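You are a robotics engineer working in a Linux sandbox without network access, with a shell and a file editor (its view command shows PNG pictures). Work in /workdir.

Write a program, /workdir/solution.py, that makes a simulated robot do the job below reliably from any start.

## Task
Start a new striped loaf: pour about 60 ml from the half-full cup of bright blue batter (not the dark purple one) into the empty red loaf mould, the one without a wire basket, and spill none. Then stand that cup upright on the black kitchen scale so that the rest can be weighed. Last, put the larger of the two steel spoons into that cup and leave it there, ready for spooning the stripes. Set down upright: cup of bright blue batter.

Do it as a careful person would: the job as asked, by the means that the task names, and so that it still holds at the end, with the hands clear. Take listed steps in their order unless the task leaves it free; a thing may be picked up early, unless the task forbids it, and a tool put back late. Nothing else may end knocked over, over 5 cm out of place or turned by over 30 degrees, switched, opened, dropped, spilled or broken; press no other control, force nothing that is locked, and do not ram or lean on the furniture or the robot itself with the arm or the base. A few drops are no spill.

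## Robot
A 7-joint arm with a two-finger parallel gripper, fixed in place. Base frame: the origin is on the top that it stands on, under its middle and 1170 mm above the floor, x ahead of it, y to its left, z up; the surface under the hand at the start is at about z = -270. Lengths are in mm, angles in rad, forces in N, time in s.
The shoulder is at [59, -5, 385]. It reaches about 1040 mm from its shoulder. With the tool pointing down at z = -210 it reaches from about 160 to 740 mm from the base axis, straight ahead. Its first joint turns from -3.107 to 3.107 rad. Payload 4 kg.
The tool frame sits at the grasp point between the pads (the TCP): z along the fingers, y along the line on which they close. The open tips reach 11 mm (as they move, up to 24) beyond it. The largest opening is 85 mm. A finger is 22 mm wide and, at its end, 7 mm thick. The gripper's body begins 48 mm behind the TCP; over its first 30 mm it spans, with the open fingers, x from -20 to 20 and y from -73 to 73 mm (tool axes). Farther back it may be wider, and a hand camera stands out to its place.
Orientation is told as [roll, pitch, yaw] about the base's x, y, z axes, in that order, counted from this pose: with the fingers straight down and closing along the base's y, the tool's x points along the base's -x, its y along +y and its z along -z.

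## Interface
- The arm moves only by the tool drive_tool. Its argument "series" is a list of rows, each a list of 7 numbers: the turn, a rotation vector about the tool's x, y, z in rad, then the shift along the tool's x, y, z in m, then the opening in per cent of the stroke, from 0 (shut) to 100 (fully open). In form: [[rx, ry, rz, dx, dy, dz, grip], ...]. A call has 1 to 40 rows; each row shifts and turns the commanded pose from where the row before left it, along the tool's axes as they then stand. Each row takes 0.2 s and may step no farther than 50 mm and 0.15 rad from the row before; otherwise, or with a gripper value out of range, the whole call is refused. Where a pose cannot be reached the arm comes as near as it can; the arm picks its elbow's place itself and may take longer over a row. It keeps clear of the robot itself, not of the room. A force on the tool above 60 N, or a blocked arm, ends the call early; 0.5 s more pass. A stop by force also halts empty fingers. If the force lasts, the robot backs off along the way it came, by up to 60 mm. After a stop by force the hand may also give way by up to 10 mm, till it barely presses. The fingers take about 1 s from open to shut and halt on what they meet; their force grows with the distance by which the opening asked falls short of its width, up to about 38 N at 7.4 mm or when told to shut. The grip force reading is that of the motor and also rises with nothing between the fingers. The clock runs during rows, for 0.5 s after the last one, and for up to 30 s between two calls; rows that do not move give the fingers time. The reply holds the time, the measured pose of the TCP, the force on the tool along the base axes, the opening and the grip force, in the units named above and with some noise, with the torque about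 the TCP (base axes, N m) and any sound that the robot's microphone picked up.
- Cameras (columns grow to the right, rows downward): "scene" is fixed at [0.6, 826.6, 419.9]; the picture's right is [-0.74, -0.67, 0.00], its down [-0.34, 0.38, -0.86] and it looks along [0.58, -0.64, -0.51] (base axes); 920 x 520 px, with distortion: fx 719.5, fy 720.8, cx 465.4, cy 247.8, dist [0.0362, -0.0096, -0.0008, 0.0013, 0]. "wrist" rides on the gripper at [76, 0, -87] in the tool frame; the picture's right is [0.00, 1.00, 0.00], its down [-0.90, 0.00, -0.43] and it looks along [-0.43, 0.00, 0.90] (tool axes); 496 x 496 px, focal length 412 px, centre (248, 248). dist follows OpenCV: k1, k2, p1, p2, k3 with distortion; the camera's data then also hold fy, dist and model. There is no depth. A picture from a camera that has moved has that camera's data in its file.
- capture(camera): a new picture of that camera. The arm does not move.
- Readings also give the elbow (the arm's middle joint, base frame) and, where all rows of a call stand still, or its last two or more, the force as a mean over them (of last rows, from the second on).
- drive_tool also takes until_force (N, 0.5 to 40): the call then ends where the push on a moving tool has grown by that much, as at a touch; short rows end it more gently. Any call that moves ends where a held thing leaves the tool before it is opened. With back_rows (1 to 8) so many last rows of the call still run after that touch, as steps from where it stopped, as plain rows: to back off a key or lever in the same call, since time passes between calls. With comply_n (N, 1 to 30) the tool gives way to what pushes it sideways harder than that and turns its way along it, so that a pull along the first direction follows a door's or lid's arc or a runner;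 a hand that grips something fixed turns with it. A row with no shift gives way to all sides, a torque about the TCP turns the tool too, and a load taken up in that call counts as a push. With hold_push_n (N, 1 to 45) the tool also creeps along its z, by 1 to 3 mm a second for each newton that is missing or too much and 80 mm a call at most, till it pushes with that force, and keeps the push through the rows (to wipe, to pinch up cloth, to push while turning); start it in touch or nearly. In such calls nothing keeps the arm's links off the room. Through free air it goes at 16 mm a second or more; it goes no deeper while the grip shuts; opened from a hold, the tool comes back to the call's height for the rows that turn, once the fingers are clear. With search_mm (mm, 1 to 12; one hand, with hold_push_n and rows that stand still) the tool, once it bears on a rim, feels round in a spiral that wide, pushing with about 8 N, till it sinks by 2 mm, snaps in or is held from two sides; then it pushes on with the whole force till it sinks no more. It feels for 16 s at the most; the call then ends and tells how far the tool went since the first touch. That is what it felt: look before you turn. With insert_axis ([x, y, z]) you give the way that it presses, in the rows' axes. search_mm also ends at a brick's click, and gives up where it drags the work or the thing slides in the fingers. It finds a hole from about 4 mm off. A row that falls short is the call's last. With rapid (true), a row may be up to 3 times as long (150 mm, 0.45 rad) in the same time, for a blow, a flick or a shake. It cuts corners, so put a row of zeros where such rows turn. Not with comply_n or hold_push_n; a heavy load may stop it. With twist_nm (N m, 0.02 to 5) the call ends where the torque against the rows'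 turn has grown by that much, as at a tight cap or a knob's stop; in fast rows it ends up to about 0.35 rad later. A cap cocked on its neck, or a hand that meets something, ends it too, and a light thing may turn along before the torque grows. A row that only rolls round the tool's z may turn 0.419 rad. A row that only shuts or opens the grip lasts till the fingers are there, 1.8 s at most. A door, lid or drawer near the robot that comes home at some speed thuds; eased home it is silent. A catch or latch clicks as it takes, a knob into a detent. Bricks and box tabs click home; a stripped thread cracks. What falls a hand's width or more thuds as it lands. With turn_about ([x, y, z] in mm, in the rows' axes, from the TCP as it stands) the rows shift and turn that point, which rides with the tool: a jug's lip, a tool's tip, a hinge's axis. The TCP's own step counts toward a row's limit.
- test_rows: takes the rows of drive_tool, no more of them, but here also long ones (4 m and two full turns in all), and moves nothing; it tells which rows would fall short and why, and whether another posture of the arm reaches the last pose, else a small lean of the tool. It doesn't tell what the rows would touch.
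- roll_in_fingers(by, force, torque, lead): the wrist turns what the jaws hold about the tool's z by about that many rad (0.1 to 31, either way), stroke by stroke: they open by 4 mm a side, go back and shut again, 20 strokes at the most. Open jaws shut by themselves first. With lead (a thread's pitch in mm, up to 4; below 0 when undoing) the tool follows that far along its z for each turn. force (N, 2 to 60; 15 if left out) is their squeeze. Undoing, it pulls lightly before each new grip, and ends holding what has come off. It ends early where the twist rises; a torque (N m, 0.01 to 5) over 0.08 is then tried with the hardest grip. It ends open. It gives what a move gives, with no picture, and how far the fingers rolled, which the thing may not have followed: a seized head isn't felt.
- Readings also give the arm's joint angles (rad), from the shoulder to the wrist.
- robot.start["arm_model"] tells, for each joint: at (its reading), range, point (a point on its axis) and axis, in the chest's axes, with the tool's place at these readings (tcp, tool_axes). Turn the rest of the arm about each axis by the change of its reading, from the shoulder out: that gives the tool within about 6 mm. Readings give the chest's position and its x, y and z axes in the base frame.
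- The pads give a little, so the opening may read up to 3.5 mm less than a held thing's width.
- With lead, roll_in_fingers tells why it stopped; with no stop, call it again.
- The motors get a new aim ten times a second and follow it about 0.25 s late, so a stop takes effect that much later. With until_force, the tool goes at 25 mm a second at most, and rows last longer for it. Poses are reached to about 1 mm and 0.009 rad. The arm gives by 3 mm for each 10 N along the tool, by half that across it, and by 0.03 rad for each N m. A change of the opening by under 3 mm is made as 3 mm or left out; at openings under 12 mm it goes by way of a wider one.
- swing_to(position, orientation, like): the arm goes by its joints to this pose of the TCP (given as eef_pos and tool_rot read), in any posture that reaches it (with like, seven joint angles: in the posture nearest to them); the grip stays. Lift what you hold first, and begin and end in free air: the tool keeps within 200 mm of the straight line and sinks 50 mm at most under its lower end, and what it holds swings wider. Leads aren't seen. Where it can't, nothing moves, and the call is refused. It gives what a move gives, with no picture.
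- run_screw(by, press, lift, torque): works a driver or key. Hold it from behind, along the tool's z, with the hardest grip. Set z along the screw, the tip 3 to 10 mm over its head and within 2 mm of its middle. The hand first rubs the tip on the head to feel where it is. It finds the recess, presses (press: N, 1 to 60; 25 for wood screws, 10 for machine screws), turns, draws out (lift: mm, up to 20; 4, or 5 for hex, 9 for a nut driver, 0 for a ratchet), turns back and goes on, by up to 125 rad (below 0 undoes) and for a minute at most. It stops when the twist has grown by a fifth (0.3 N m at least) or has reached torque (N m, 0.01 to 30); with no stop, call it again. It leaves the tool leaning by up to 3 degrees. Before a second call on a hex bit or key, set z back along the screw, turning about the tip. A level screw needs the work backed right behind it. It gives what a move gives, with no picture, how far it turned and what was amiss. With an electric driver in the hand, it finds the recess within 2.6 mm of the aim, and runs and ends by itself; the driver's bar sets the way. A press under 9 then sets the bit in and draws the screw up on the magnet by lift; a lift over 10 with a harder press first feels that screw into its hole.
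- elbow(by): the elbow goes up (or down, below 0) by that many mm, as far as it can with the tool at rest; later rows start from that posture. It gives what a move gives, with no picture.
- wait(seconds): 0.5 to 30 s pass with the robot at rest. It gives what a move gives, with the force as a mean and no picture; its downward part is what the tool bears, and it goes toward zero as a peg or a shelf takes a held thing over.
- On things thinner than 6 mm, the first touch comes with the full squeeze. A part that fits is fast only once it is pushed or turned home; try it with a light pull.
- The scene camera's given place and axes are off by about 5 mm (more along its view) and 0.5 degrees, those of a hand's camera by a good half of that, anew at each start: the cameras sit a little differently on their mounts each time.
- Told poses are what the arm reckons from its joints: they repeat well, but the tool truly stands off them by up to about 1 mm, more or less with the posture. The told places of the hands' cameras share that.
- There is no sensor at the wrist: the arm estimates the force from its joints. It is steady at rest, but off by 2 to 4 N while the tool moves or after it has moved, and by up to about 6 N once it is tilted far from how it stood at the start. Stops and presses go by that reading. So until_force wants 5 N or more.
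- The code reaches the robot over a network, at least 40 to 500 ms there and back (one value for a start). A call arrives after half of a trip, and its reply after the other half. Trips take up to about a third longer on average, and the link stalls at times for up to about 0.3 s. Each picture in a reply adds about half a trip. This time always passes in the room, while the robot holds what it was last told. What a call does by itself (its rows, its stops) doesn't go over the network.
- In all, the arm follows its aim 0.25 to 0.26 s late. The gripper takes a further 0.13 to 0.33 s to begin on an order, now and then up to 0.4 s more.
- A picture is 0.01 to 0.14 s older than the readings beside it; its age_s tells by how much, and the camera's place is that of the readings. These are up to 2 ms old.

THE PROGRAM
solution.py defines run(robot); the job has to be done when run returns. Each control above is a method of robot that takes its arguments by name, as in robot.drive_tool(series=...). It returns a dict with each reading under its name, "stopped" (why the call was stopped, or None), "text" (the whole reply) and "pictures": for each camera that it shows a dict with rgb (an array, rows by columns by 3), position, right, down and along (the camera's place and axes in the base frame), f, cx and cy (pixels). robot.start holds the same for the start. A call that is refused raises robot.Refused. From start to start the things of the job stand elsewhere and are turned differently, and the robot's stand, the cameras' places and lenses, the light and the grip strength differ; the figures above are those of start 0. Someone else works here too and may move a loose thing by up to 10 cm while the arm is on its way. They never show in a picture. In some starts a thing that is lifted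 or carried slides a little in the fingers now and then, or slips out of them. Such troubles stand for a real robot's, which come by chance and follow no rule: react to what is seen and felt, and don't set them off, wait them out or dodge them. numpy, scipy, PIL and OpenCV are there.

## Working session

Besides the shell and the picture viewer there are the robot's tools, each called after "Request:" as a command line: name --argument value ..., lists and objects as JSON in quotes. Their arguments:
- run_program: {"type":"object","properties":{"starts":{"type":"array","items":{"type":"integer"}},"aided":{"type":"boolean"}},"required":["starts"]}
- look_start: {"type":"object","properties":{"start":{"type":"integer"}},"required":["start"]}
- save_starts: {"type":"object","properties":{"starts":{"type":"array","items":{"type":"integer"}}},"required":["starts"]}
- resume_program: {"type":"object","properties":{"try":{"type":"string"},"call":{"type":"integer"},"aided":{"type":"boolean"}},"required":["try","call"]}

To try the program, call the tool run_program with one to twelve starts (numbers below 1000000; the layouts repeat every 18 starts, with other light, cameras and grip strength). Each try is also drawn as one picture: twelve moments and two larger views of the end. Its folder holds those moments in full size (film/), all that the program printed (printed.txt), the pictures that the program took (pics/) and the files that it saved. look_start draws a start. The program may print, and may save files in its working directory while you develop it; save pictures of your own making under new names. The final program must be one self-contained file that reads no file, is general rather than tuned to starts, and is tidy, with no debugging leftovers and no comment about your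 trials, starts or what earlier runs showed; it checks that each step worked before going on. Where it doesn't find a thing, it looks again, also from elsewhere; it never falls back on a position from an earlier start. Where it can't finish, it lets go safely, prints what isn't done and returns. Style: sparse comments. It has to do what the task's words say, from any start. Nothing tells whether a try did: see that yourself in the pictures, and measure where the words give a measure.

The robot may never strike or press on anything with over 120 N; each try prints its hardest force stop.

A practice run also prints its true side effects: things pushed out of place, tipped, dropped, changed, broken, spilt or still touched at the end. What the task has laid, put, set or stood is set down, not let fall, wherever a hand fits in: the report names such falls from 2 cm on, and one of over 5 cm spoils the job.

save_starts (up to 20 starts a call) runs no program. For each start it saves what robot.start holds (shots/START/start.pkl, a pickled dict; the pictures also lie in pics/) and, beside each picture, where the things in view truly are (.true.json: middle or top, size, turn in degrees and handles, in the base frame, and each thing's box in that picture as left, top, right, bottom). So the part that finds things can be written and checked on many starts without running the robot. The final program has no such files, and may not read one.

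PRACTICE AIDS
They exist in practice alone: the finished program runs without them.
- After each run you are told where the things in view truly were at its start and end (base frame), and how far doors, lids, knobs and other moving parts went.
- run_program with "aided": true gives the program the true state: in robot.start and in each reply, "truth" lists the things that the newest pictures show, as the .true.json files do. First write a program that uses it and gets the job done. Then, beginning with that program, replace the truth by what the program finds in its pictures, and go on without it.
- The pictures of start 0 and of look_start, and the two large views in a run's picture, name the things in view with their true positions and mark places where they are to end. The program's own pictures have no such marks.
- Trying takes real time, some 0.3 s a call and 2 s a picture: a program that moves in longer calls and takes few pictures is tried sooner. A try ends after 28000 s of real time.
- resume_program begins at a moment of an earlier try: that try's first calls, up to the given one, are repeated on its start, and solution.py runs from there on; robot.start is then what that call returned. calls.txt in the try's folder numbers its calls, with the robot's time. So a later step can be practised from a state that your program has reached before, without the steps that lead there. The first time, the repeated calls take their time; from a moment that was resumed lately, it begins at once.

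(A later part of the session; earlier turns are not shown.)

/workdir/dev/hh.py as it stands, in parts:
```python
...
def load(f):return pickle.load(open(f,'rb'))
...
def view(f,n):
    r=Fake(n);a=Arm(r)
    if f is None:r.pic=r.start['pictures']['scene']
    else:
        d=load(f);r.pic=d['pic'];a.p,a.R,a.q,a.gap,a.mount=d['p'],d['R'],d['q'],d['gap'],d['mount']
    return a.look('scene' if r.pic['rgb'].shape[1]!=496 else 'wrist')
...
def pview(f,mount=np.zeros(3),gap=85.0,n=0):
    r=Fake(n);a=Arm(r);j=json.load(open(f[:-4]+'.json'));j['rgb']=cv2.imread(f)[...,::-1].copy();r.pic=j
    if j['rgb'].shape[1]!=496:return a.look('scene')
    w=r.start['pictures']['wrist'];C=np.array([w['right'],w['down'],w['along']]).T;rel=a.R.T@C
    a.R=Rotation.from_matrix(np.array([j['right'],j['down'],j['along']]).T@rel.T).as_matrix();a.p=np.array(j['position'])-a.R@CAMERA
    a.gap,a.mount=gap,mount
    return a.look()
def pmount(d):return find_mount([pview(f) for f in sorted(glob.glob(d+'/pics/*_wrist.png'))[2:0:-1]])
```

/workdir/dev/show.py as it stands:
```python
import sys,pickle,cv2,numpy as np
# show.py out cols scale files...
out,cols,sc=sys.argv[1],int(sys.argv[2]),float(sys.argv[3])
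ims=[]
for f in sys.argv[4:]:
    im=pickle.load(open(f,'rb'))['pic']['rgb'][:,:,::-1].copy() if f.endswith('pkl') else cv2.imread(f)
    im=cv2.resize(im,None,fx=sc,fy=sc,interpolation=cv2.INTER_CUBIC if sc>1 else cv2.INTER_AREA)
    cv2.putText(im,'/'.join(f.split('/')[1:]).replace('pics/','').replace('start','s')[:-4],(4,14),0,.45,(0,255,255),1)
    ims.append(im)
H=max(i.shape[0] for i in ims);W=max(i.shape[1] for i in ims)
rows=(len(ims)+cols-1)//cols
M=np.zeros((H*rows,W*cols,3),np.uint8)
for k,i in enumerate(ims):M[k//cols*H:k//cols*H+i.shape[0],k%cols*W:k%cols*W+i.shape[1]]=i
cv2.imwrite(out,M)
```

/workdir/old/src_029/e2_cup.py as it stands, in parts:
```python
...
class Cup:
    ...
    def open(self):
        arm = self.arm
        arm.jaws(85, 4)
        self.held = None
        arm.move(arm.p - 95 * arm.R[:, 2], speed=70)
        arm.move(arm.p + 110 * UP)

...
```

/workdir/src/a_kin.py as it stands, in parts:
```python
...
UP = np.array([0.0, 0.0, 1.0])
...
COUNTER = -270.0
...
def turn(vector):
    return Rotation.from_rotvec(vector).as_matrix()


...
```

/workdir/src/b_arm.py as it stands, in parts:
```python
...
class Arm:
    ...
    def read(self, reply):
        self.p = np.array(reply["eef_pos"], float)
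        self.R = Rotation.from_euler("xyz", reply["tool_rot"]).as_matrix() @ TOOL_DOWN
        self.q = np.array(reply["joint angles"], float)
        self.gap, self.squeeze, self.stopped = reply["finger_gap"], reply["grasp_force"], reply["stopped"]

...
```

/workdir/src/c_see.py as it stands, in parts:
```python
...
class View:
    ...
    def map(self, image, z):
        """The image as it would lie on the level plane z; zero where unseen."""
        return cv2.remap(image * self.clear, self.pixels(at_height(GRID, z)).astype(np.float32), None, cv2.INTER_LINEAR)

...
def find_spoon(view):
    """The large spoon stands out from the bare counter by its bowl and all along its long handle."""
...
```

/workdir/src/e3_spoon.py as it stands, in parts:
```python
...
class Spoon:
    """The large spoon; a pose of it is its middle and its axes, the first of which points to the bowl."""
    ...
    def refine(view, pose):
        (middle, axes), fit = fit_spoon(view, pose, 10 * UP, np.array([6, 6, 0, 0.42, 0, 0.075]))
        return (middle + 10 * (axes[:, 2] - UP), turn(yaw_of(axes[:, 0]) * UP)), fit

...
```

Request:
run_program --starts '[135,128,126,133,124,120]' --aided true

```text
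start 135: the program ran to its end; ended at 188 s after 87 calls; force stops 0; side effects: none; picture: runs/043_start135/film.png
truly, at the start (base frame, mm): cup of blue batter middle [500.0, 435.0, -220.0], turned 85.0 degrees; empty loaf mould middle [750.0, 420.0, -222.0], turned 180.0 degrees; kitchen scale pan top [420.0, 232.0, -251.0], turned 180.0 degrees; spoon middle [400.0, 564.0, -261.0], turned 99.0 degrees; lid middle [390.0, 70.0, -161.0], turned 170.0 degrees; kitchen scale tare button middle [365.0, 336.0, -251.0], slid to -0.0 (shut 0.0, open 2.0); empty mixing cup middle [175.0, 330.0, -220.0], turned 180.0 degrees; kitchen scale middle [420.0, 250.0, -260.0], turned 180.0 degrees; swirl stick middle [275.0, 270.0, -267.0], turned -89.0 degrees; bottle of patchouli oil middle [390.0, 70.0, -213.0], turned 170.0 degrees; microwave door middle [16.0, 192.0, -129.0], turned to 0.0 degrees (shut 0.0, open 100.0); alcohol spray trigger middle [454.0, -100.0, -90.0], turned to -0.0 degrees (shut 0.0, open 20.0); teaspoon middle [485.0, 129.0, -263.0], turned -99.0 degrees
truly, at the end (base frame, mm): cup of blue batter middle [419.0, 236.0, -201.0], turned 38.0 degrees; empty loaf mould middle [750.0, 420.0, -222.0], turned 180.0 degrees; kitchen scale pan top [420.0, 232.0, -251.0], turned 180.0 degrees; spoon middle [448.0, 216.0, -162.0], turned 148.0 degrees; lid middle [390.0, 70.0, -161.0], turned 170.0 degrees; kitchen scale middle [420.0, 250.0, -260.0], turned 180.0 degrees; kitchen scale tare button middle [365.0, 336.0, -251.0], slid to -0.0 (shut 0.0, open 2.0); bottle of patchouli oil middle [390.0, 70.0, -213.0], turned 170.0 degrees; teaspoon middle [485.0, 129.0, -263.0], turned -100.0 degrees; swirl stick middle [275.0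, 270.0, -267.0], turned -89.0 degrees; empty mixing cup middle [175.0, 330.0, -220.0], turned 180.0 degrees; alcohol spray trigger middle [454.0, -100.0, -90.0], turned to -0.0 degrees (shut 0.0, open 20.0); alcohol spray middle [428.0, -85.0, -158.0], turned 150.0 degrees; kitchen roll middle [280.0, -100.0, -155.0], turned 180.0 degrees; wire basket middle [752.0, 185.0, -213.0], turned -169.0 degrees; rainbow soap loaf middle [750.0, 184.0, -218.0]
truly, parts that move: kitchen scale tare button slides from 0 (shut) to 2 (open) mm: -0 at the start, -0 to -0 on the way, -0 at the end; microwave door turns from 0 (shut) to 100 (open) degrees: 0 at the start, 0 to 0 on the way, 0 at the end; alcohol spray trigger turns from 0 (shut) to 20 (open) degrees: -0 at the start, -0 to -0 on the way, -0 at the end; microwave power dial turns from 0 (shut) to 180 (open) degrees: 180 at the start, 180 to 180 on the way, 180 at the end; microwave turntable turns from 0 (shut) to 90 (open) degrees: 0 at the start, 0 to 0 on the way, 0 at the end; microwave timer dial turns from 0 (shut) to 300 (open) degrees: 0 at the start, 0 to 0 on the way, 0 at the end; top right drawer unit drawer slides from 0 (shut) to 475 (open) mm: 0 at the start, 0 to 0 on the way, 0 at the end
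before 9.2 None [0.3, 0.0, 0.0] [([419.0, 236.0, -201.0], 1, [-252.0, -150.0]), ([444.0, 219.0, -156.0], 67, [-247.0, -65.0])]
after 84.8 None [-1.4, -0.9, -0.4] [([419.0, 236.0, -201.0], 1, [-252.0, -150.0]), ([448.0, 216.0, -162.0], 66, [-252.0, -72.0])]

start 128: the program ran to its end; ended at 151 s after 87 calls; force stops 0; side effects: none; picture: runs/043_start128/film.png
truly, at the start (base frame, mm): cup of blue batter middle [500.0, 370.0, -220.0], turned 180.0 degrees; empty loaf mould middle [746.0, 334.0, -222.0], turned 171.0 degrees; kitchen scale pan top [420.0, 182.0, -251.0], turned 180.0 degrees; spoon middle [655.0, 520.0, -261.0], turned 16.0 degrees; lid middle [390.0, 20.0, -161.0], turned 170.0 degrees; kitchen scale middle [420.0, 200.0, -260.0], turned 180.0 degrees; kitchen scale tare button middle [365.0, 286.0, -251.0], slid to -0.0 (shut 0.0, open 2.0); bottle of patchouli oil middle [390.0, 20.0, -213.0], turned 170.0 degrees; swirl stick middle [275.0, 220.0, -267.0], turned -89.0 degrees; teaspoon middle [485.0, 80.0, -263.0], turned -99.0 degrees; alcohol spray trigger middle [454.0, -150.0, -90.0], turned to -0.0 degrees (shut 0.0, open 20.0); empty mixing cup middle [175.0, 280.0, -220.0], turned 180.0 degrees
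truly, at the end (base frame, mm): cup of blue batter middle [418.0, 186.0, -201.0], turned 132.0 degrees; empty loaf mould middle [746.0, 334.0, -222.0], turned 171.0 degrees; kitchen scale pan top [420.0, 182.0, -251.0], turned 180.0 degrees; spoon middle [446.0, 164.0, -162.0], turned 144.0 degrees; lid middle [390.0, 20.0, -161.0], turned 170.0 degrees; kitchen scale middle [420.0, 200.0, -260.0], turned 180.0 degrees; kitchen scale tare button middle [365.0, 286.0, -251.0], slid to -0.0 (shut 0.0, open 2.0); bottle of patchouli oil middle [390.0, 20.0, -213.0], turned 170.0 degrees; teaspoon middle [485.0, 79.0, -263.0], turned -100.0 degrees; swirl stick middle [275.0, 220.0, -267.0], turned -89.0 degrees; empty mixing cup middle [175.0, 280.0, -220.0], turned 180.0 degrees; alcohol spray middle [428.0, -135.0, -158.0], turned 150.0 degrees; kitchen roll middle [280.0, -150.0, -155.0], turned 180.0 degrees; wire basket middle [752.0, 136.0, -213.0], turned -169.0 degrees; rainbow soap loaf middle [750.0, 135.0, -218.0]; loaf mould middle [750.0, 135.0, -217.0], turned -169.0 degrees
truly, parts that move: kitchen scale tare button slides from 0 (shut) to 2 (open) mm: -0 at the start, -0 to -0 on the way, -0 at the end; alcohol spray trigger turns from 0 (shut) to 20 (open) degrees: -0 at the start, -0 to -0 on the way, -0 at the end; microwave door turns from 0 (shut) to 100 (open) degrees: 0 at the start, 0 to 0 on the way, 0 at the end; microwave turntable turns from 0 (shut) to 90 (open) degrees: 0 at the start, 0 to 0 on the way, 0 at the end
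before 9.2 None [-0.2, 0.1, 1.7] [([418.0, 186.0, -201.0], 1, [-252.0, -150.0]), ([441.0, 167.0, -156.0], 67, [-247.0, -66.0])]
after 85.1 None [-1.0, -0.8, 0.0] [([418.0, 186.0, -201.0], 1, [-252.0, -150.0]), ([446.0, 164.0, -162.0], 66, [-252.0, -72.0])]

start 126: the program ran to its end; ended at 274 s after 153 calls; force stops 0; side effects: none; picture: runs/043_start126/film.png
truly, at the start (base frame, mm): cup of blue batter middle [441.0, 386.0, -220.0], turned -55.0 degrees; empty loaf mould middle [711.0, 326.0, -222.0], turned 172.0 degrees; kitchen scale pan top [420.0, 182.0, -251.0], turned 180.0 degrees; spoon middle [688.0, 529.0, -261.0], turned -154.0 degrees; lid middle [390.0, 20.0, -161.0], turned 170.0 degrees; kitchen scale tare button middle [365.0, 286.0, -251.0], slid to -0.0 (shut 0.0, open 2.0); kitchen scale middle [420.0, 200.0, -260.0], turned 180.0 degrees; bottle of patchouli oil middle [390.0, 20.0, -213.0], turned 170.0 degrees; swirl stick middle [275.0, 220.0, -267.0], turned -89.0 degrees; empty mixing cup middle [175.0, 280.0, -220.0], turned 180.0 degrees; teaspoon middle [485.0, 79.0, -263.0], turned -99.0 degrees; alcohol spray trigger middle [454.0, -150.0, -90.0], turned to -0.0 degrees (shut 0.0, open 20.0)
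truly, at the end (base frame, mm): cup of blue batter middle [416.0, 190.0, -201.0], turned -94.0 degrees; empty loaf mould middle [716.0, 317.0, -222.0], turned 174.0 degrees; kitchen scale pan top [420.0, 182.0, -251.0], turned 180.0 degrees; spoon middle [442.0, 176.0, -166.0], turned 148.0 degrees; lid middle [390.0, 20.0, -161.0], turned 170.0 degrees; kitchen scale middle [420.0, 200.0, -260.0], turned 180.0 degrees; kitchen scale tare button middle [365.0, 286.0, -251.0], slid to -0.0 (shut 0.0, open 2.0); bottle of patchouli oil middle [390.0, 20.0, -213.0], turned 170.0 degrees; teaspoon middle [485.0, 79.0, -263.0], turned -100.0 degrees; swirl stick middle [275.0, 220.0, -267.0], turned -89.0 degrees; alcohol spray trigger middle [454.0, -150.0, -90.0], turned to -0.0 degrees (shut 0.0, open 20.0); empty mixing cup middle [175.0, 280.0, -220.0], turned 180.0 degrees; alcohol spray middle [428.0, -135.0, -158.0], turned 150.0 degrees; wire basket middle [752.0, 135.0, -213.0], turned -169.0 degrees; rainbow soap loaf middle [750.0, 134.0, -218.0]; loaf mould middle [750.0, 135.0, -217.0], turned -169.0 degrees
truly, parts that move: kitchen scale tare button slides from 0 (shut) to 2 (open) mm: -0 at the start, -0 to -0 on the way, -0 at the end; alcohol spray trigger turns from 0 (shut) to 20 (open) degrees: -0 at the start, -0 to -0 on the way, -0 at the end; microwave door turns from 0 (shut) to 100 (open) degrees: 0 at the start, 0 to 0 on the way, 0 at the end
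Trying again: the arm was stopped: stopped in row 6: the held thing left the tool; the commanded pose is now the measured one.
before 8.8 None [-0.3, -1.1, 1.1] [([419.0, 188.0, -201.0], 1, [-252.0, -150.0]), ([447.0, 173.0, -151.0], 67, [-244.0, -59.0])]
after 84.8 None [0.4, -0.5, -1.5] [([416.0, 190.0, -201.0], 1, [-252.0, -150.0]), ([442.0, 176.0, -166.0], 60, [-253.0, -79.0])]

start 133: the program ran to its end; ended at 222 s after 107 calls; force stops 0; side effects: none; picture: runs/043_start133/film.png
truly, at the start (base frame, mm): cup of blue batter middle [371.0, 372.0, -220.0], turned -91.0 degrees; empty loaf mould middle [688.0, 372.0, -222.0], turned -5.0 degrees; kitchen scale pan top [370.0, 182.0, -251.0], turned 180.0 degrees; spoon middle [454.0, 527.0, -261.0], turned -118.0 degrees; empty mixing cup middle [125.0, 280.0, -220.0], turned 180.0 degrees
truly, at the end (base frame, mm): cup of blue batter middle [368.0, 186.0, -201.0], turned -132.0 degrees; empty loaf mould middle [688.0, 372.0, -222.0], turned -5.0 degrees; kitchen scale pan top [370.0, 182.0, -251.0], turned 180.0 degrees; spoon middle [397.0, 166.0, -162.0], turned 148.0 degrees; lid middle [340.0, 20.0, -161.0], turned 170.0 degrees; kitchen scale middle [370.0, 200.0, -260.0], turned 180.0 degrees; kitchen scale tare button middle [315.0, 286.0, -251.0], slid to -0.0 (shut 0.0, open 2.0); bottle of patchouli oil middle [340.0, 20.0, -213.0], turned 170.0 degrees; teaspoon middle [435.0, 79.0, -263.0], turned -100.0 degrees; swirl stick middle [225.0, 220.0, -267.0], turned -89.0 degrees; empty mixing cup middle [125.0, 280.0, -220.0], turned 180.0 degrees; alcohol spray trigger middle [404.0, -150.0, -90.0], turned to -0.0 degrees (shut 0.0, open 20.0); alcohol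 spray middle [378.0, -135.0, -158.0], turned 150.0 degrees; kitchen roll middle [230.0, -150.0, -155.0], turned 180.0 degrees; wire basket middle [702.0, 135.0, -213.0], turned -169.0 degrees; rainbow soap loaf middle [700.0, 134.0, -218.0]
truly, parts that move: kitchen scale tare button slides from 0 (shut) to 2 (open) mm: -0 at the start, -0 to -0 on the way, -0 at the end; microwave door turns from 0 (shut) to 100 (open) degrees: 0 at the start, 0 to 0 on the way, 0 at the end; alcohol spray trigger turns from 0 (shut) to 20 (open) degrees: -0 at the start, -0 to -0 on the way, -0 at the end
before 8.8 None [0.5, 0.4, 2.0] [([367.0, 187.0, -201.0], 1, [-252.0, -150.0]), ([392.0, 169.0, -155.0], 67, [-246.0, -64.0])]
after 85.2 None [-1.2, 0.0, 1.2] [([368.0, 186.0, -201.0], 1, [-252.0, -150.0]), ([397.0, 166.0, -162.0], 66, [-253.0, -72.0])]

start 124: the program ran to its end; ended at 362 s after 175 calls; force stops 0; side effects: none; picture: runs/043_start124/film.png
truly, at the start (base frame, mm): cup of blue batter middle [325.0, 376.0, -220.0], turned -165.0 degrees; empty loaf mould middle [684.0, 347.0, -222.0], turned 14.0 degrees; kitchen scale pan top [370.0, 182.0, -251.0], turned 180.0 degrees; spoon middle [663.0, 512.0, -261.0], turned -161.0 degrees; lid middle [340.0, 20.0, -161.0], turned 170.0 degrees; kitchen scale tare button middle [315.0, 286.0, -251.0], slid to -0.0 (shut 0.0, open 2.0); kitchen scale middle [370.0, 200.0, -260.0], turned 180.0 degrees; bottle of patchouli oil middle [340.0, 20.0, -213.0], turned 170.0 degrees; swirl stick middle [225.0, 220.0, -267.0], turned -89.0 degrees; teaspoon middle [435.0, 80.0, -263.0], turned -99.0 degrees; empty mixing cup middle [125.0, 280.0, -220.0], turned 180.0 degrees
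truly, at the end (base frame, mm): cup of blue batter middle [371.0, 187.0, -201.0], turned 163.0 degrees; empty loaf mould middle [684.0, 347.0, -222.0], turned 14.0 degrees; kitchen scale pan top [370.0, 182.0, -251.0], turned 180.0 degrees; spoon middle [400.0, 169.0, -163.0], turned 147.0 degrees; lid middle [340.0, 20.0, -161.0], turned 170.0 degrees; kitchen scale middle [370.0, 200.0, -260.0], turned 180.0 degrees; kitchen scale tare button middle [315.0, 286.0, -251.0], slid to -0.0 (shut 0.0, open 2.0); bottle of patchouli oil middle [340.0, 20.0, -213.0], turned 170.0 degrees; teaspoon middle [435.0, 79.0, -263.0], turned -100.0 degrees; swirl stick middle [225.0, 220.0, -267.0], turned -89.0 degrees; empty mixing cup middle [125.0, 280.0, -220.0], turned 180.0 degrees; alcohol spray trigger middle [404.0, -150.0, -90.0], turned to -0.0 degrees (shut 0.0, open 20.0); alcohol spray middle [378.0, -135.0, -158.0], turned 150.0 degrees; wire basket middle [702.0, 136.0, -213.0], turned -169.0 degrees; rainbow soap loaf middle [700.0, 135.0, -218.0]; kitchen roll middle [230.0, -150.0, -155.0], turned 180.0 degrees
truly, parts that move: kitchen scale tare button slides from 0 (shut) to 2 (open) mm: -0 at the start, -0 to -0 on the way, -0 at the end; microwave door turns from 0 (shut) to 100 (open) degrees: 0 at the start, 0 to 0 on the way, 0 at the end; alcohol spray trigger turns from 0 (shut) to 20 (open) degrees: -0 at the start, -0 to -0 on the way, -0 at the end
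Trying again: the spoon is no longer where it lay.
Trying again: the arm was stopped: the held thing left the tool; the commanded pose is now the measured one.
Trying again: the arm was stopped: stopped in row 4: the held thing left the tool; the commanded pose is now the measured one.
before 8.5 None [0.3, 1.4, 0.3] [([371.0, 187.0, -201.0], 1, [-251.0, -150.0]), ([399.0, 168.0, -153.0], 67, [-244.0, -62.0])]
after 85.3 None [-0.8, -0.1, 1.3] [([371.0, 187.0, -201.0], 1, [-251.0, -150.0]), ([400.0, 169.0, -163.0], 64, [-252.0, -74.0])]

start 120: the program ran to its end; ended at 144 s after 82 calls; force stops 0; side effects: none; picture: runs/043_start120/film.png
truly, at the start (base frame, mm): cup of blue batter middle [387.0, 384.0, -220.0], turned -157.0 degrees; empty loaf mould middle [723.0, 378.0, -222.0], turned -17.0 degrees; kitchen scale pan top [420.0, 182.0, -251.0], turned 180.0 degrees; spoon middle [541.0, 535.0, -261.0], turned -2.0 degrees; kitchen scale tare button middle [365.0, 286.0, -251.0], slid to -0.0 (shut 0.0, open 2.0); kitchen scale middle [420.0, 200.0, -260.0], turned 180.0 degrees
truly, at the end (base frame, mm): cup of blue batter middle [421.0, 185.0, -201.0], turned 166.0 degrees; empty loaf mould middle [723.0, 378.0, -222.0], turned -17.0 degrees; kitchen scale pan top [420.0, 182.0, -251.0], turned 180.0 degrees; spoon middle [448.0, 164.0, -164.0], turned 142.0 degrees; lid middle [390.0, 20.0, -161.0], turned 170.0 degrees; kitchen scale middle [420.0, 200.0, -260.0], turned 180.0 degrees; kitchen scale tare button middle [365.0, 286.0, -251.0], slid to -0.0 (shut 0.0, open 2.0); bottle of patchouli oil middle [390.0, 20.0, -213.0], turned 170.0 degrees; teaspoon middle [485.0, 79.0, -263.0], turned -100.0 degrees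; swirl stick middle [275.0, 220.0, -267.0], turned -89.0 degrees; empty mixing cup middle [175.0, 280.0, -220.0], turned 180.0 degrees; alcohol spray middle [428.0, -135.0, -158.0], turned 150.0 degrees; wire basket middle [752.0, 135.0, -213.0], turned -169.0 degrees; rainbow soap loaf middle [750.0, 134.0, -218.0]; kitchen roll middle [280.0, -150.0, -155.0], turned 180.0 degrees; loaf mould middle [750.0, 135.0, -217.0], turned -169.0 degrees
truly, parts that move: kitchen scale tare button slides from 0 (shut) to 2 (open) mm: -0 at the start, -0 to -0 on the way, -0 at the end; microwave door turns from 0 (shut) to 100 (open) degrees: 0 at the start, 0 to 0 on the way, 0 at the end; microwave turntable turns from 0 (shut) to 90 (open) degrees: 0 at the start, 0 to 0 on the way, 0 at the end; alcohol spray trigger turns from 0 (shut) to 20 (open) degrees: -0 at the start, -0 to -0 on the way, -0 at the end
before 8.9 None [1.2, 1.2, 1.3] [([421.0, 185.0, -201.0], 1, [-252.0, -150.0]), ([443.0, 167.0, -157.0], 68, [-248.0, -66.0])]
after 85.1 None [-0.3, 0.5, 0.3] [([421.0, 185.0, -201.0], 1, [-252.0, -150.0]), ([448.0, 164.0, -164.0], 64, [-252.0, -75.0])]
```

```bash
cd /workdir; for s in 126; do grep -n "" runs/043_start$s/moves.txt | sed -n '/find_spoon/,$p' | sed -e 's/q\[[^]]*\]//' -e 's/  */ /g' | cut -c1-150 | head -130; done
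```

```text
75:# find_spoon [684. 532.] -2.72 0.62
76:# fit_spoon [ 687.9 533.6 -269.6] [ -16.5 0.1 -155.6] 0.32
77:91.8 take.fetch [625.6 553.8 -5. ] F[0.1, 0.1, -1.9] gap 85.2 0.0 
78:95.5 take.fetch [ 681.8 527.9 -110. ] F[0.5, -0.2, -1.4] gap 85.2 0.1 
79:97.0 take.fetch [ 681.9 527.1 -200.8] F[0.1, 0.8, 0.1] gap 85.2 0.1 
80:# 21_take.fetch_w
81:# fit_spoon [ 684.6 528.5 -270. ] [ -3.4 0. -154.7] 0.65
82:99.5 fetch.jaws [ 681.8 527.5 -200.5] F[0.0, 0.6, -0.1] gap 34.5 0.0 
83:101.1 take.fetch [ 678.2 524.2 -237.9] F[0.7, -0.1, -0.6] gap 34.5 0.0 
84:102.4 take.fetch [ 677.7 524.6 -245.4] F[0.4, 0.8, -0.8] gap 34.5 0.1 
85:104.3 fetch.jaws [ 677.7 524.7 -245.4] F[0.1, 0.6, -0.7] gap 7.5 26.9 
86:105.3 take.fetch [ 677.6 525.1 -237.4] F[-0.4, -0.1, -1.6] gap 7.5 26.6 
87:107.4 take.fetch [ 623.4 516.2 -239.2] F[-0.8, 0.7, -1.1] gap 7.5 27.0 
88:108.8 take.fetch [ 566.4 508.5 -236.7] F[0.5, -0.1, -1.3] gap 7.5 26.8 
89:110.1 take.fetch [ 508.6 496.4 -237.9] F[-0.2, 0.4, -1.3] gap 7.5 26.6 
90:112.2 take.fetch [ 450.5 487.7 -236.3] F[1.1, 0.7, -1.6] gap 7.5 27.5 
91:113.5 take.fetch [ 393. 476.9 -238.4] F[0.6, -0.6, -1.8] gap 7.5 26.6 
92:114.3 take.let_go [ 392.9 477. -237.4] F[0.3, -0.5, -3.0] gap 7.5 26.9 
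93:115.8 take.let_go [ 393.4 477.5 -244.9] F[-1.4, 0.0, 1.1] gap 7.5 26.9 
94:117.8 release.jaws [ 392.7 476.9 -245.7] F[-1.3, -0.4, -0.4] gap 35.5 0.0 
95:120.0 _rel2.release [ 392.9 476.7 -186.2] F[0.7, -0.1, -2.1] gap 35.2 0.1 
96:121.6 _rel2.release [ 392.5 476.9 -125.2] F[-0.9, 0.2, -2.3] gap 85.2 0.0 
97:124.4 take.locate [385.1 458.8 -30. ] F[0.0, -0.7, -2.3] gap 85.2 0.1 
98:127.2 take.locate [273.2 487.4 29.6] F[2.3, -0.6, 0.0] gap 85.2 0.0 
99:# 22_take.locate_w
100:# find_spoon [400. 484.] -2.72 0.66
101:# fit_spoon [ 401.1 481.8 -270. ] [ 1.9 -0. -154.5] 0.4
102:133.2 take.fetch [323.1 632.5 -2.9] F[-0.6, -0.9, -0.6] gap 85.2 0.2 
103:135.9 take.fetch [333.7 631.9 -56.2] F[0.8, 0.7, -0.7] gap 85.2 0.0 
104:138.9 take.fetch [ 401.5 482.1 -109.7] F[0.0, -0.5, -0.4] gap 85.2 0.1 
105:140.5 take.fetch [ 401.1 481.7 -201.1] F[0.4, 0.7, 1.4] gap 85.2 0.0 
106:# 23_take.fetch_w
107:# fit_spoon [ 398.9 481.8 -268.9] [ -27.3 -0.8 -157.8] 0.4
108:143.2 fetch.jaws [ 401.2 482.5 -200.1] F[0.5, 1.0, 1.2] gap 34.5 0.0 
109:144.7 take.fetch [ 400.6 478.2 -237.5] F[-1.2, -1.9, 1.4] gap 34.5 0.1 
110:146.1 take.fetch [ 400.7 476.8 -244.3] F[1.1, -0.7, 1.2] gap 34.8 0.0 
111:148.0 fetch.jaws [ 401.2 478.4 -239.9] F[-1.2, -3.6, 9.0] gap 6.0 25.7 
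112:148.9 take.fetch [ 400.7 476.8 -237.7] F[-0.7, -0.9, -2.7] gap 4.8 24.1 
113:150.5 take.fetch [ 400.1 482.8 -236.2] F[-0.1, -1.6, -1.3] gap 4.8 24.4 
114:152.3 take.fetch [ 399.5 482.5 -237.1] F[-2.2, 2.3, -1.9] gap 9.2 26.9 
115:153.9 take.fetch [ 401.9 479.3 -237.3] F[-0.4, -1.7, -0.8] gap 0.0 22.3 stopped in row 6: the held thing left the tool; the commanded pose is now 
116:155.9 release.jaws [ 401.9 479.2 -237.5] F[-0.7, -2.4, -0.7] gap 34.8 0.1 
117:158.0 _rel2.release [ 401.5 479.5 -177.5] F[-1.1, -0.7, -0.6] gap 34.8 0.1 
118:159.7 _rel2.release [ 401.5 479.6 -117.6] F[-0.1, -1.2, -1.6] gap 85.2 0.0 
119:162.7 on_pan.locate [355.3 489.2 -68.7] F[-0.1, -0.8, -0.8] gap 85.2 0.1 
120:165.5 on_pan.locate [316.6 251.6 29. ] F[1.7, -0.9, 0.0] gap 85.2 0.2 
121:# 24_on_pan.locate_w
122:# find_cup [ 425.92 185.04 -171. ] 0.19
123:# find_cup [ 417.54 187.18 -152. ] 0.68
124:# find_scale (array([ 422. , 200. , -260.5]), np.float64(91.5)) 0.53
125:168.9 take.locate [280.3 493.6 29.1] F[1.6, -1.9, -1.7] gap 85.2 0.1 
126:# 25_take.locate_w
127:# find_spoon [494. 438.] 2.76 0.49
128:# fit_spoon [ 498.8 431.7 -269.8] [ 12.8 -0.2 159.7] 0.36
129:174.3 take.locate [444.4 540.2 29.1] F[0.4, 0.2, -1.4] gap 85.2 0.1 
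130:# 26_take.locate_w
131:# find_spoon [498. 436.] 2.78 0.51
132:# fit_spoon [ 499.2 431.6 -269.6] [ 16.4 -0.1 159.7] 0.44
133:180.7 take.fetch [552.6 662. 43.9] F[-0.1, 0.5, -0.2] gap 85.2 0.1 
134:183.7 take.fetch [518.7 652.6 -26.5] F[-1.5, 0.4, -0.3] gap 85.2 0.0 
135:186.3 take.fetch [ 500.4 434.5 -109.7] F[-1.0, -1.2, -0.5] gap 85.2 0.1 
136:187.9 take.fetch [ 500.7 434.4 -200.1] F[0.2, -2.0, 0.9] gap 85.2 0.0 
137:# 27_take.fetch_w
138:# fit_spoon [ 496.9 429.6 -269.5] [ 18.9 -0.1 160.1] 0.57
139:190.5 fetch.jaws [ 499.8 434.9 -200.5] F[0.7, -2.0, 0.8] gap 34.5 0.1 
140:192.0 take.fetch [ 498.3 432.4 -237.1] F[0.1, 1.0, 0.5] gap 34.5 0.0 
141:193.7 take.fetch [ 498.1 432.1 -245.1] F[0.1, -1.1, -0.4] gap 34.5 0.0 
142:195.8 fetch.jaws [ 498. 432. -245.2] F[0.0, -1.0, -0.4] gap 7.5 27.0 
143:196.8 take.fetch [ 498.2 432.2 -237. ] F[0.0, -2.2, -1.8] gap 7.5 26.3 
144:198.1 take.fetch [ 467.7 443.6 -237.3] F[0.8, -1.4, 0.0] gap 7.5 26.4 
145:199.4 take.fetch [ 437. 452.3 -237. ] F[0.7, -0.4, 0.1] gap 7.5 26.9 
146:200.8 take.fetch [ 403.7 462.1 -237.8] F[0.7, -2.4, -0.7] gap 7.5 26.6 
147:202.2 take.fetch [ 372.1 471. -236. ] F[0.5, -0.1, 0.0] gap 7.5 26.4 
148:203.5 take.fetch [ 340. 479.9 -238. ] F[1.2, -0.7, -0.3] gap 7.5 26.8 
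149:204.2 take.let_go [ 339.8 480.1 -237.9] F[1.2, -1.0, 0.1] gap 7.5 26.6 
150:205.6 take.let_go [ 340. 480.1 -244.3] F[0.7, -1.4, -0.1] gap 7.5 26.7 
151:207.6 release.jaws [ 340. 480.1 -244.3] F[0.6, -1.4, 0.1] gap 34.8 0.1 
152:209.7 _rel2.release [ 339.9 479.8 -183.8] F[0.6, -0.8, -1.2] gap 34.8 0.1 
153:211.3 _rel2.release [ 340.2 479.7 -124.1] F[-0.8, -0.6, -0.1] gap 85.2 0.1 
154:214.2 take.locate [287.4 610.8 -41.6] F[-1.2, 0.2, -0.6] gap 85.2 0.0 
155:216.9 take.locate [220.5 480.6 28.8] F[1.1, 1.0, -0.6] gap 85.2 0.0 
156:# 28_take.locate_w
157:# find_spoon [340. 482.] 1.06 0.69
158:# fit_spoon [ 340.8 482.2 -270. ] [ 3.6 0.1 59.3] 0.38
159:223.2 take.fetch [368. 455.5 19.7] F[-0.6, -1.2, -1.6] gap 85.2 0.1 
160:226.0 take.fetch [407.9 465.7 -30. ] F[-0.1, 0.0, -1.9] gap 85.2 0.1 
161:228.8 take.fetch [ 326.2 456.7 -109.6] F[0.9, 0.5, -1.8] gap 85.2 0.0 
162:230.3 take.fetch [ 326.8 457.7 -199.3] F[-0.3, 1.4, -1.4] gap 85.2 0.1 
163:# 29_take.fetch_w
164:# fit_spoon [ 336.6 479.8 -269.5] [17.4 -0.2 60.9] 0.58
165:232.9 fetch.jaws [ 326.7 457.7 -199. ] F[-0.3, 1.5, -1.4] gap 34.0 0.0 
166:234.5 take.fetch [ 324.8 453. -236.4] F[0.9, 0.2, -1.7] gap 34.0 0.0 
167:235.8 take.fetch [ 325.5 453.2 -244. ] F[-0.4, 1.7, -0.7] gap 34.0 0.0 
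168:237.8 fetch.jaws [ 325.4 453.3 -244. ] F[-0.2, 1.3, -0.6] gap 8.8 26.8 
169:238.8 take.fetch [ 325.1 452.7 -236.3] F[0.0, -0.7, -3.1] gap 8.8 27.0 
170:239.5 take.fetch [ 338.6 456.8 -236.2] F[-1.3, -0.2, -2.8] gap 8.8 27.1 
171:241.0 take.fetch [ 348.2 455.7 -236.7] F[-0.2, -1.1, -2.4] gap 8.8 26.9 
172:241.8 take.fetch [ 361.3 457.3 -236.5] F[-1.2, 0.5, -2.0] gap 8.8 27.3 
173:242.5 take.fetch [ 371.4 456.1 -235.9] F[-0.5, 0.5, -1.3] gap 8.8 27.3 
174:243.3 take.fetch [ 383.3 456.3 -236.4] F[-1.3, -0.3, -2.6] gap 8.8 27.0 
175:# 30_put_in_cup.check_w
176:# fit_spoon [ 398.6 482. -262.8] [13. 1.7 59.4] 0.65
177:# fit_spoon [ 402.1 485.4 -242.5] [-166.7 -0.4 55. ] 0.52
178:248.9 put_spoon.put_in_cup [ 382.3 455.8 -125.8] F[1.3, 0.5, -3.2] gap 8.8 27.1 
179:252.0 put_spoon.put_in_cup [ 341.8 368.6 -105.7] F[0.5, -0.9, -1.8] gap 8.8 27.2 
180:255.1 put_spoon.put_in_cup [417.7 195.5 11.2] F[-0.7, -1.3, -1.0] gap 8.8 26.8 
181:# 31_put_in_cup.check_w
182:# fit_spoon [424.5 188.3 -28.9] [ 17.8 64.9 154.2] 0.59
183:# fit_spoon [412.2 202.8 -22.2] [-165.1 65.3 148.5] 0.52
184:261.5 put_spoon.put_in_cup [452.7 169.4 -12.7] F[0.1, -1.2, -0.8] gap 8.8 27.1 
185:264.0 put_spoon.put_in_cup [446.5 172.7 -77.9] F[-0.3, -1.9, 0.3] gap 8.8 27.1 
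186:267.8 put_spoon.put_in_cup [ 444.3 175.4 -117.9] F[-0.3, -1.1, 1.1] gap 8.8 26.9 
187:# 32__rel2._tell_w
188:270.0 release.jaws [ 444.3 175.4 -117.9] F[-0.3, -1.2, 1.5] gap 35.5 0.0 
189:272.1 _rel2.release [429.2 187.3 -61.2] F[0.1, -1.0, -1.8] gap 35.5 0.1 
190:273.8 _rel2.release [429.4 186.8 -1.5] F[0.4, -0.5, -1.5] gap 84.8 0.0 
191:# 33__rel2._tell_w
192:# 34_attempt.put_spoon_w
193:# handle_score 0.52
```

```bash
cd /workdir && cat > dev/t1.py <<'E'
exec(open('/workdir/dev/hh.py').read())
for f in sorted(glob.glob(sys.argv[1]+'/*.pkl'))[int(sys.argv[2]):]:
    d=load(f);t={x['name']:x for x in d['truth'] or []}
    print(f.split('/')[-1],[(t[n]['centre'],t[n]['yaw'],t[n]['tilt'],t[n]['foot_top_z']) for n in('spoon',) if n in t],[(t[n]['centre'],t[n]['yaw']) for n in('empty loaf mould',) if n in t])
E
python3 dev/t1.py runs/043_start126 19; python3 dev/show.py /tmp/a.png 4 1 runs/043_start126/{21,23,27,29}_*.pkl;  for s in 124; do grep -n "" runs/043_start$s/moves.txt | sed -n '/find_spoon/,$p' | sed -e 's/q\[[^]]*\]//' -e 's/  */ /g' | cut -c1-130 | grep -B14 "left the tool"; done; python3 dev/t1.py runs/043_start124 19
```

```text
19_on_pan.locate_w.pkl [([688.0, 529.0, -261.0], -154.0, 0, [-270.0, -252.0])] [([711.0, 326.0, -222.0], 172.0)]
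20_take.locate_w.pkl [([688.0, 529.0, -261.0], -154.0, 0, [-270.0, -252.0])] [([711.0, 326.0, -222.0], 172.0)]
21_take.fetch_w.pkl [([688.0, 529.0, -261.0], -154.0, 0, [-270.0, -252.0])] [([711.0, 326.0, -222.0], 172.0)]
22_take.locate_w.pkl [([403.0, 482.0, -261.0], -155.0, 0, [-270.0, -252.0])] [([711.0, 326.0, -222.0], 172.0)]
23_take.fetch_w.pkl [([438.0, 493.0, -261.0], -155.0, 0, [-270.0, -252.0])] [([711.0, 326.0, -222.0], 172.0)]
24_on_pan.locate_w.pkl [([502.0, 433.0, -261.0], 160.0, 17, [-276.0, -246.0])] [([716.0, 317.0, -222.0], 174.0)]
25_take.locate_w.pkl [([502.0, 433.0, -261.0], 160.0, 17, [-276.0, -246.0])] [([716.0, 317.0, -222.0], 174.0)]
26_take.locate_w.pkl [([502.0, 433.0, -261.0], 160.0, 17, [-276.0, -246.0])] [([716.0, 317.0, -222.0], 174.0)]
27_take.fetch_w.pkl [([502.0, 433.0, -261.0], 160.0, 17, [-276.0, -246.0])] [([716.0, 317.0, -222.0], 174.0)]
28_take.locate_w.pkl [([341.0, 480.0, -261.0], 61.0, 17, [-276.0, -246.0])] [([716.0, 317.0, -222.0], 174.0)]
29_take.fetch_w.pkl [([341.0, 480.0, -261.0], 61.0, 17, [-276.0, -246.0])] [([716.0, 317.0, -222.0], 174.0)]
30_put_in_cup.check_w.pkl [([400.0, 482.0, -253.0], 58.0, 19, [-269.0, -237.0])] [([716.0, 317.0, -222.0], 174.0)]
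31_put_in_cup.check_w.pkl [([420.0, 193.0, -22.0], 150.0, 67, [-115.0, 70.0])] [([716.0, 317.0, -222.0], 174.0)]
32__rel2._tell_w.pkl [([447.0, 173.0, -151.0], 150.0, 67, [-244.0, -59.0])] [([716.0, 317.0, -222.0], 174.0)]
33__rel2._tell_w.pkl [([442.0, 176.0, -166.0], 148.0, 60, [-253.0, -79.0])] [([716.0, 317.0, -222.0], 174.0)]
34_attempt.put_spoon_w.pkl [([442.0, 176.0, -166.0], 148.0, 60, [-253.0, -79.0])] [([716.0, 317.0, -222.0], 174.0)]
126:193.0 fetch.jaws [ 370.2 445.9 -199.1] F[-0.2, 1.1, -0.9] gap 34.3 0.1 
127:194.7 take.fetch [ 372.4 442.9 -236.6] F[-0.1, 0.4, -1.4] gap 34.3 0.0 
128:196.2 take.fetch [ 373.3 443.4 -244.4] F[0.2, 0.6, 1.1] gap 34.3 0.0 
129:198.6 fetch.jaws [ 373. 443.2 -244.6] F[0.2, 0.4, 1.1] gap 8.8 31.4 
130:199.7 take.fetch [ 371.8 443.7 -236.6] F[-0.7, 1.4, -1.2] gap 8.8 31.5 
131:201.0 take.fetch [ 375.4 444.4 -235.7] F[-0.2, 0.5, 0.6] gap 8.8 32.3 
132:202.4 take.fetch [ 376. 444.2 -236.4] F[-1.2, 0.0, -0.1] gap 8.8 31.7 
133:203.8 take.fetch [ 377.7 446.7 -236.4] F[-1.7, -0.1, -1.1] gap 8.8 31.7 
134:205.1 take.fetch [ 380.7 450.7 -236.8] F[0.1, 1.7, 0.4] gap 8.8 31.6 
135:206.6 take.fetch [ 382.9 456. -236. ] F[0.8, -0.7, 0.0] gap 8.8 31.9 
136:# 27_put_in_cup.check_w
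137:# fit_spoon [ 401.5 476.6 -260.8] [-15.9 -0.6 51.9] 0.6
138:# fit_spoon [ 400.6 488.7 -242. ] [163.4 0.6 56.1] 0.47
139:212.9 put_spoon.put_in_cup [ 382.7 456.1 -125.6] F[-1.6, 1.7, -0.1] gap 8.8 31.8 
140:214.3 put_spoon.put_in_cup [ 375.8 457.3 -126.1] F[-0.6, 2.5, 1.2] gap 0.0 23.3 the held thing left the tool; the commanded po
--
161:# fit_spoon [ 422.1 451.1 -269.6] [16.5 -0.3 61.4] 0.55
162:258.4 fetch.jaws [ 410.8 428. -200.5] F[-1.2, 1.1, 0.3] gap 34.3 0.1 
163:260.1 take.fetch [ 411.4 424.2 -236.5] F[0.0, 0.5, 0.9] gap 34.3 0.1 
164:261.6 take.fetch [ 410.8 423.7 -244.2] F[-1.0, 0.1, 1.1] gap 34.3 0.0 
165:263.9 fetch.jaws [ 410.8 423.7 -244.1] F[-0.6, 0.4, 1.2] gap 8.8 32.3 
166:265.0 take.fetch [ 410.9 423.7 -235.7] F[-0.6, 0.1, 0.8] gap 8.8 31.8 
167:266.0 take.fetch [ 404.9 433.8 -236.7] F[0.3, 0.5, 1.4] gap 8.8 31.9 
168:266.9 take.fetch [ 400. 438.7 -236.8] F[0.6, 1.6, 1.7] gap 8.8 31.5 
169:267.8 take.fetch [ 393.8 446. -235.6] F[0.2, 2.3, 1.7] gap 8.8 32.5 
170:268.8 take.fetch [ 388.8 449.9 -236.4] F[0.6, 1.9, 2.1] gap 8.8 31.8 
171:269.7 take.fetch [ 383. 456.1 -236.8] F[-0.1, 1.5, 2.1] gap 8.8 32.2 
172:# 31_put_in_cup.check_w
173:# fit_spoon [ 397.1 480.7 -262. ] [14.5 -1. 57.7] 0.62
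174:# fit_spoon [ 401.9 488.9 -244.2] [162.8 2.9 57.4] 0.44
175:275.5 put_spoon.put_in_cup [ 383. 455.7 -164.1] F[0.0, 1.0, 1.9] gap 0.0 23.0 stopped in row 4: the held thing left the tool; 
19_on_pan.locate_w.pkl [([663.0, 512.0, -261.0], -161.0, 0, [-270.0, -252.0])] [([684.0, 347.0, -222.0], 14.0)]
20_take.locate_w.pkl [([663.0, 512.0, -261.0], -161.0, 0, [-270.0, -252.0])] [([684.0, 347.0, -222.0], 14.0)]
21_take.fetch_w.pkl [([623.0, 543.0, -261.0], -160.0, 14, [-275.0, -247.0])] [([684.0, 347.0, -222.0], 14.0)]
22_on_pan.locate_w.pkl [([623.0, 543.0, -261.0], -160.0, 14, [-275.0, -247.0])] [([684.0, 347.0, -222.0], 14.0)]
23_take.locate_w.pkl [([623.0, 543.0, -261.0], -160.0, 14, [-275.0, -247.0])] [([684.0, 347.0, -222.0], 14.0)]
24_take.fetch_w.pkl [([623.0, 543.0, -261.0], -160.0, 14, [-275.0, -247.0])] [([684.0, 347.0, -222.0], 14.0)]
25_take.locate_w.pkl [([354.0, 466.0, -261.0], 129.0, 14, [-275.0, -247.0])] [([684.0, 347.0, -222.0], 14.0)]
26_take.fetch_w.pkl [([354.0, 466.0, -261.0], 129.0, 14, [-275.0, -247.0])] [([684.0, 347.0, -222.0], 14.0)]
27_put_in_cup.check_w.pkl [([400.0, 479.0, -252.0], 52.0, 13, [-266.0, -238.0])] [([684.0, 347.0, -222.0], 14.0)]
28_on_pan.locate_w.pkl [([424.0, 450.0, -261.0], 62.0, 17, [-276.0, -246.0])] [([684.0, 347.0, -222.0], 14.0)]
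29_take.locate_w.pkl [([424.0, 450.0, -261.0], 62.0, 17, [-276.0, -246.0])] [([684.0, 347.0, -222.0], 14.0)]
30_take.fetch_w.pkl [([424.0, 450.0, -261.0], 62.0, 17, [-276.0, -246.0])] [([684.0, 347.0, -222.0], 14.0)]
31_put_in_cup.check_w.pkl [([398.0, 481.0, -253.0], 57.0, 17, [-268.0, -239.0])] [([684.0, 347.0, -222.0], 14.0)]
32_on_pan.locate_w.pkl [([390.0, 482.0, -261.0], 57.0, 0, [-270.0, -252.0])] [([684.0, 347.0, -222.0], 14.0)]
33_take.locate_w.pkl [([390.0, 482.0, -261.0], 57.0, 0, [-270.0, -252.0])] [([684.0, 347.0, -222.0], 14.0)]
34_take.fetch_w.pkl [([390.0, 482.0, -261.0], 57.0, 0, [-270.0, -252.0])] [([684.0, 347.0, -222.0], 14.0)]
35_put_in_cup.check_w.pkl [([400.0, 482.0, -254.0], 55.0, 0, [-263.0, -244.0])] [([684.0, 347.0, -222.0], 14.0)]
36_put_in_cup.check_w.pkl [([369.0, 188.0, -24.0], 147.0, 67, [-115.0, 66.0])] [([684.0, 347.0, -222.0], 14.0)]
37__rel2._tell_w.pkl [([399.0, 168.0, -153.0], 147.0, 67, [-244.0, -62.0])] [([684.0, 347.0, -222.0], 14.0)]
38__rel2._tell_w.pkl [([400.0, 169.0, -163.0], 147.0, 64, [-252.0, -74.0])] [([684.0, 347.0, -222.0], 14.0)]
39_attempt.put_spoon_w.pkl [([400.0, 169.0, -163.0], 147.0, 64, [-252.0, -74.0])] [([684.0, 347.0, -222.0], 14.0)]
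```

View /tmp/a.png

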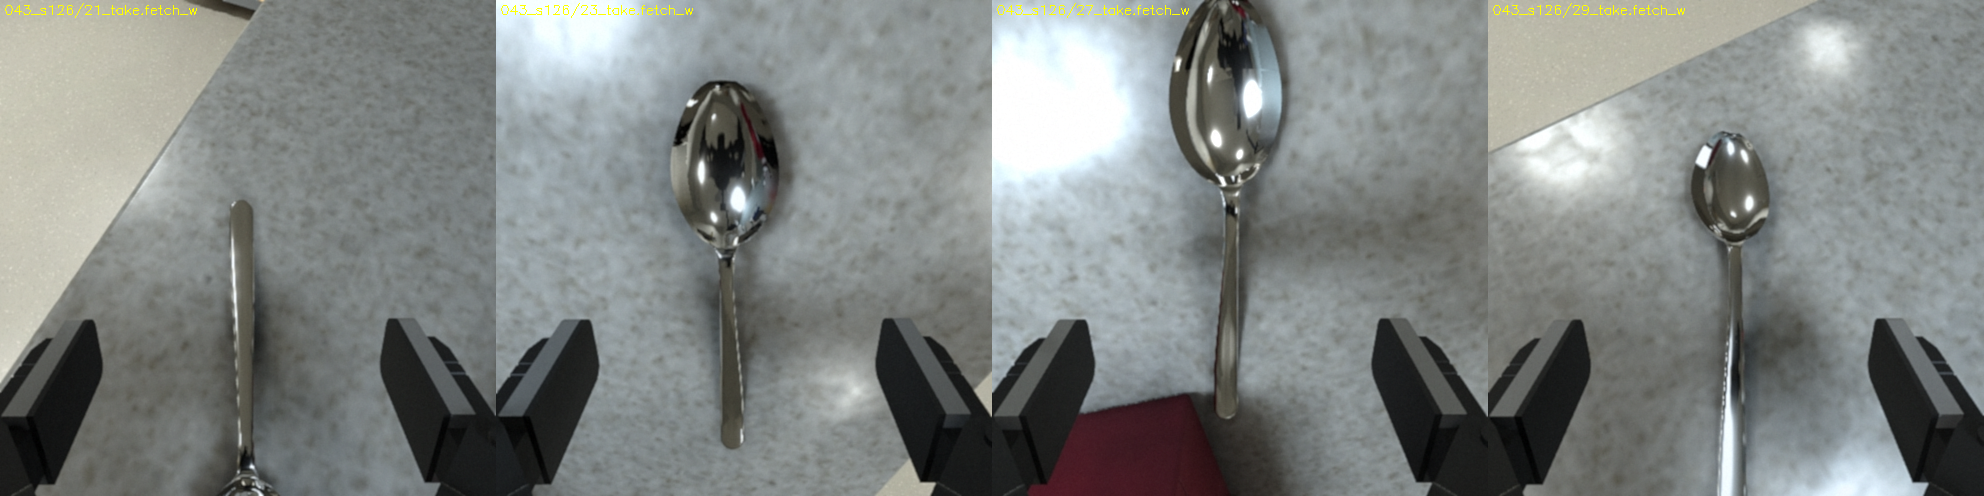

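```bash
cd /workdir; cat > dev/hov.py <<'E'
exec(open('/workdir/dev/hh.py').read())
from multiprocessing import Pool
def get(f,m):return view(f,0) if f.endswith('pkl') else pview(f,m)
def one(d):
    out=[];pk=sorted(glob.glob(d+'/*.pkl'));m=None
    if pk:
        fs=[f for f in pk if 'take.locate' in f or 'fetch' in f];pairs=[(a,b) for a,b in zip(fs,fs[1:]) if 'fetch' in b and 'locate' in a]
    else:
        m=pmount(d);sc=sorted(glob.glob(d+'/pics/*_scene.png'))
        if len(sc)<5:return []
        fs=[f for f in sorted(glob.glob(d+'/pics/*_wrist.png')) if f>sc[4]];z=[json.load(open(f[:-4]+'.json'))['position'] for f in fs]
        pairs=[(a,b) for a,b,p,q in zip(fs,fs[1:],z,z[1:]) if p[2]>60 and q[2]<-10 and q[1]>330]
    for a,b in pairs:
        v=get(a,m);xy,yaw,s=find_spoon(v)
        if s<.3:continue
        p0,f0=Spoon.refine(v,(np.r_[xy,COUNTER],turn(yaw*UP)));w=get(b,m);p1,f1=Spoon.refine(w,p0)
        out.append((b,m,p0,p1,f1))
    return out
ds=[d for r in('026','028','030','037','039','043') for d in sorted(glob.glob(f'runs/{r}_*'))]
with Pool(4) as P:R=sum(P.map(one,ds,1),[])
pickle.dump(R,open('dev/hov.pkl','wb'))
print(len(R),np.sort([r[4] for r in R]).round(2))
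print([(r[0][5:30],round(r[4],2)) for r in R if .15<r[4]<.52])
E
timeout 575 python3 dev/hov.py
```

```text
119 [0.06 0.06 0.06 0.06 0.06 0.06 0.07 0.07 0.08 0.08 0.08 0.15 0.38 0.39 0.4  0.4  0.42 0.44 0.44 0.44 0.44 0.47 0.48 0.48 0.51 0.51 0.52 0.53 0.53 0.53 0.53 0.54 0.54
 0.54 0.55 0.55 0.55 0.56 0.56 0.57 0.57 0.57 0.57 0.57 0.57 0.58 0.58 0.58 0.59 0.59 0.59 0.59 0.59 0.59 0.59 0.59 0.6  0.6  0.6  0.6  0.61 0.61 0.61 0.61 0.61 0.61
 0.61 0.61 0.62 0.62 0.62 0.62 0.62 0.62 0.62 0.63 0.63 0.63 0.63 0.64 0.64 0.64 0.64 0.65 0.65 0.65 0.65 0.65 0.65 0.65 0.65 0.65 0.65 0.65 0.66 0.66 0.66 0.66 0.66
 0.66 0.66 0.67 0.67 0.67 0.67 0.67 0.67 0.68 0.68 0.68 0.68 0.69 0.69 0.7  0.7  0.7  0.71 0.72 0.72]
[('026_start56/33_take.fetch', np.float64(0.51)), ('026_start69/32_take.fetch', np.float64(0.47)), ('030_start111/pics/167_wri', np.float64(0.44)), ('030_start111/pics/227_wri', np.float64(0.44)), ('030_start111/pics/257_wri', np.float64(0.44)), ('030_start111/pics/280_wri', np.float64(0.42)), ('030_start111/pics/312_wri', np.float64(0.44)), ('030_start111/pics/342_wri', np.float64(0.38)), ('030_start111/pics/372_wri', np.float64(0.39)), ('030_start111/pics/430_wri', np.float64(0.4)), ('037_start122/pics/130_wri', np.float64(0.48)), ('037_start124/pics/133_wri', np.float64(0.52)), ('039_start130/pics/124_wri', np.float64(0.51)), ('039_start134/pics/134_wri', np.float64(0.48)), ('043_start126/23_take.fetc', np.float64(0.4))]
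```

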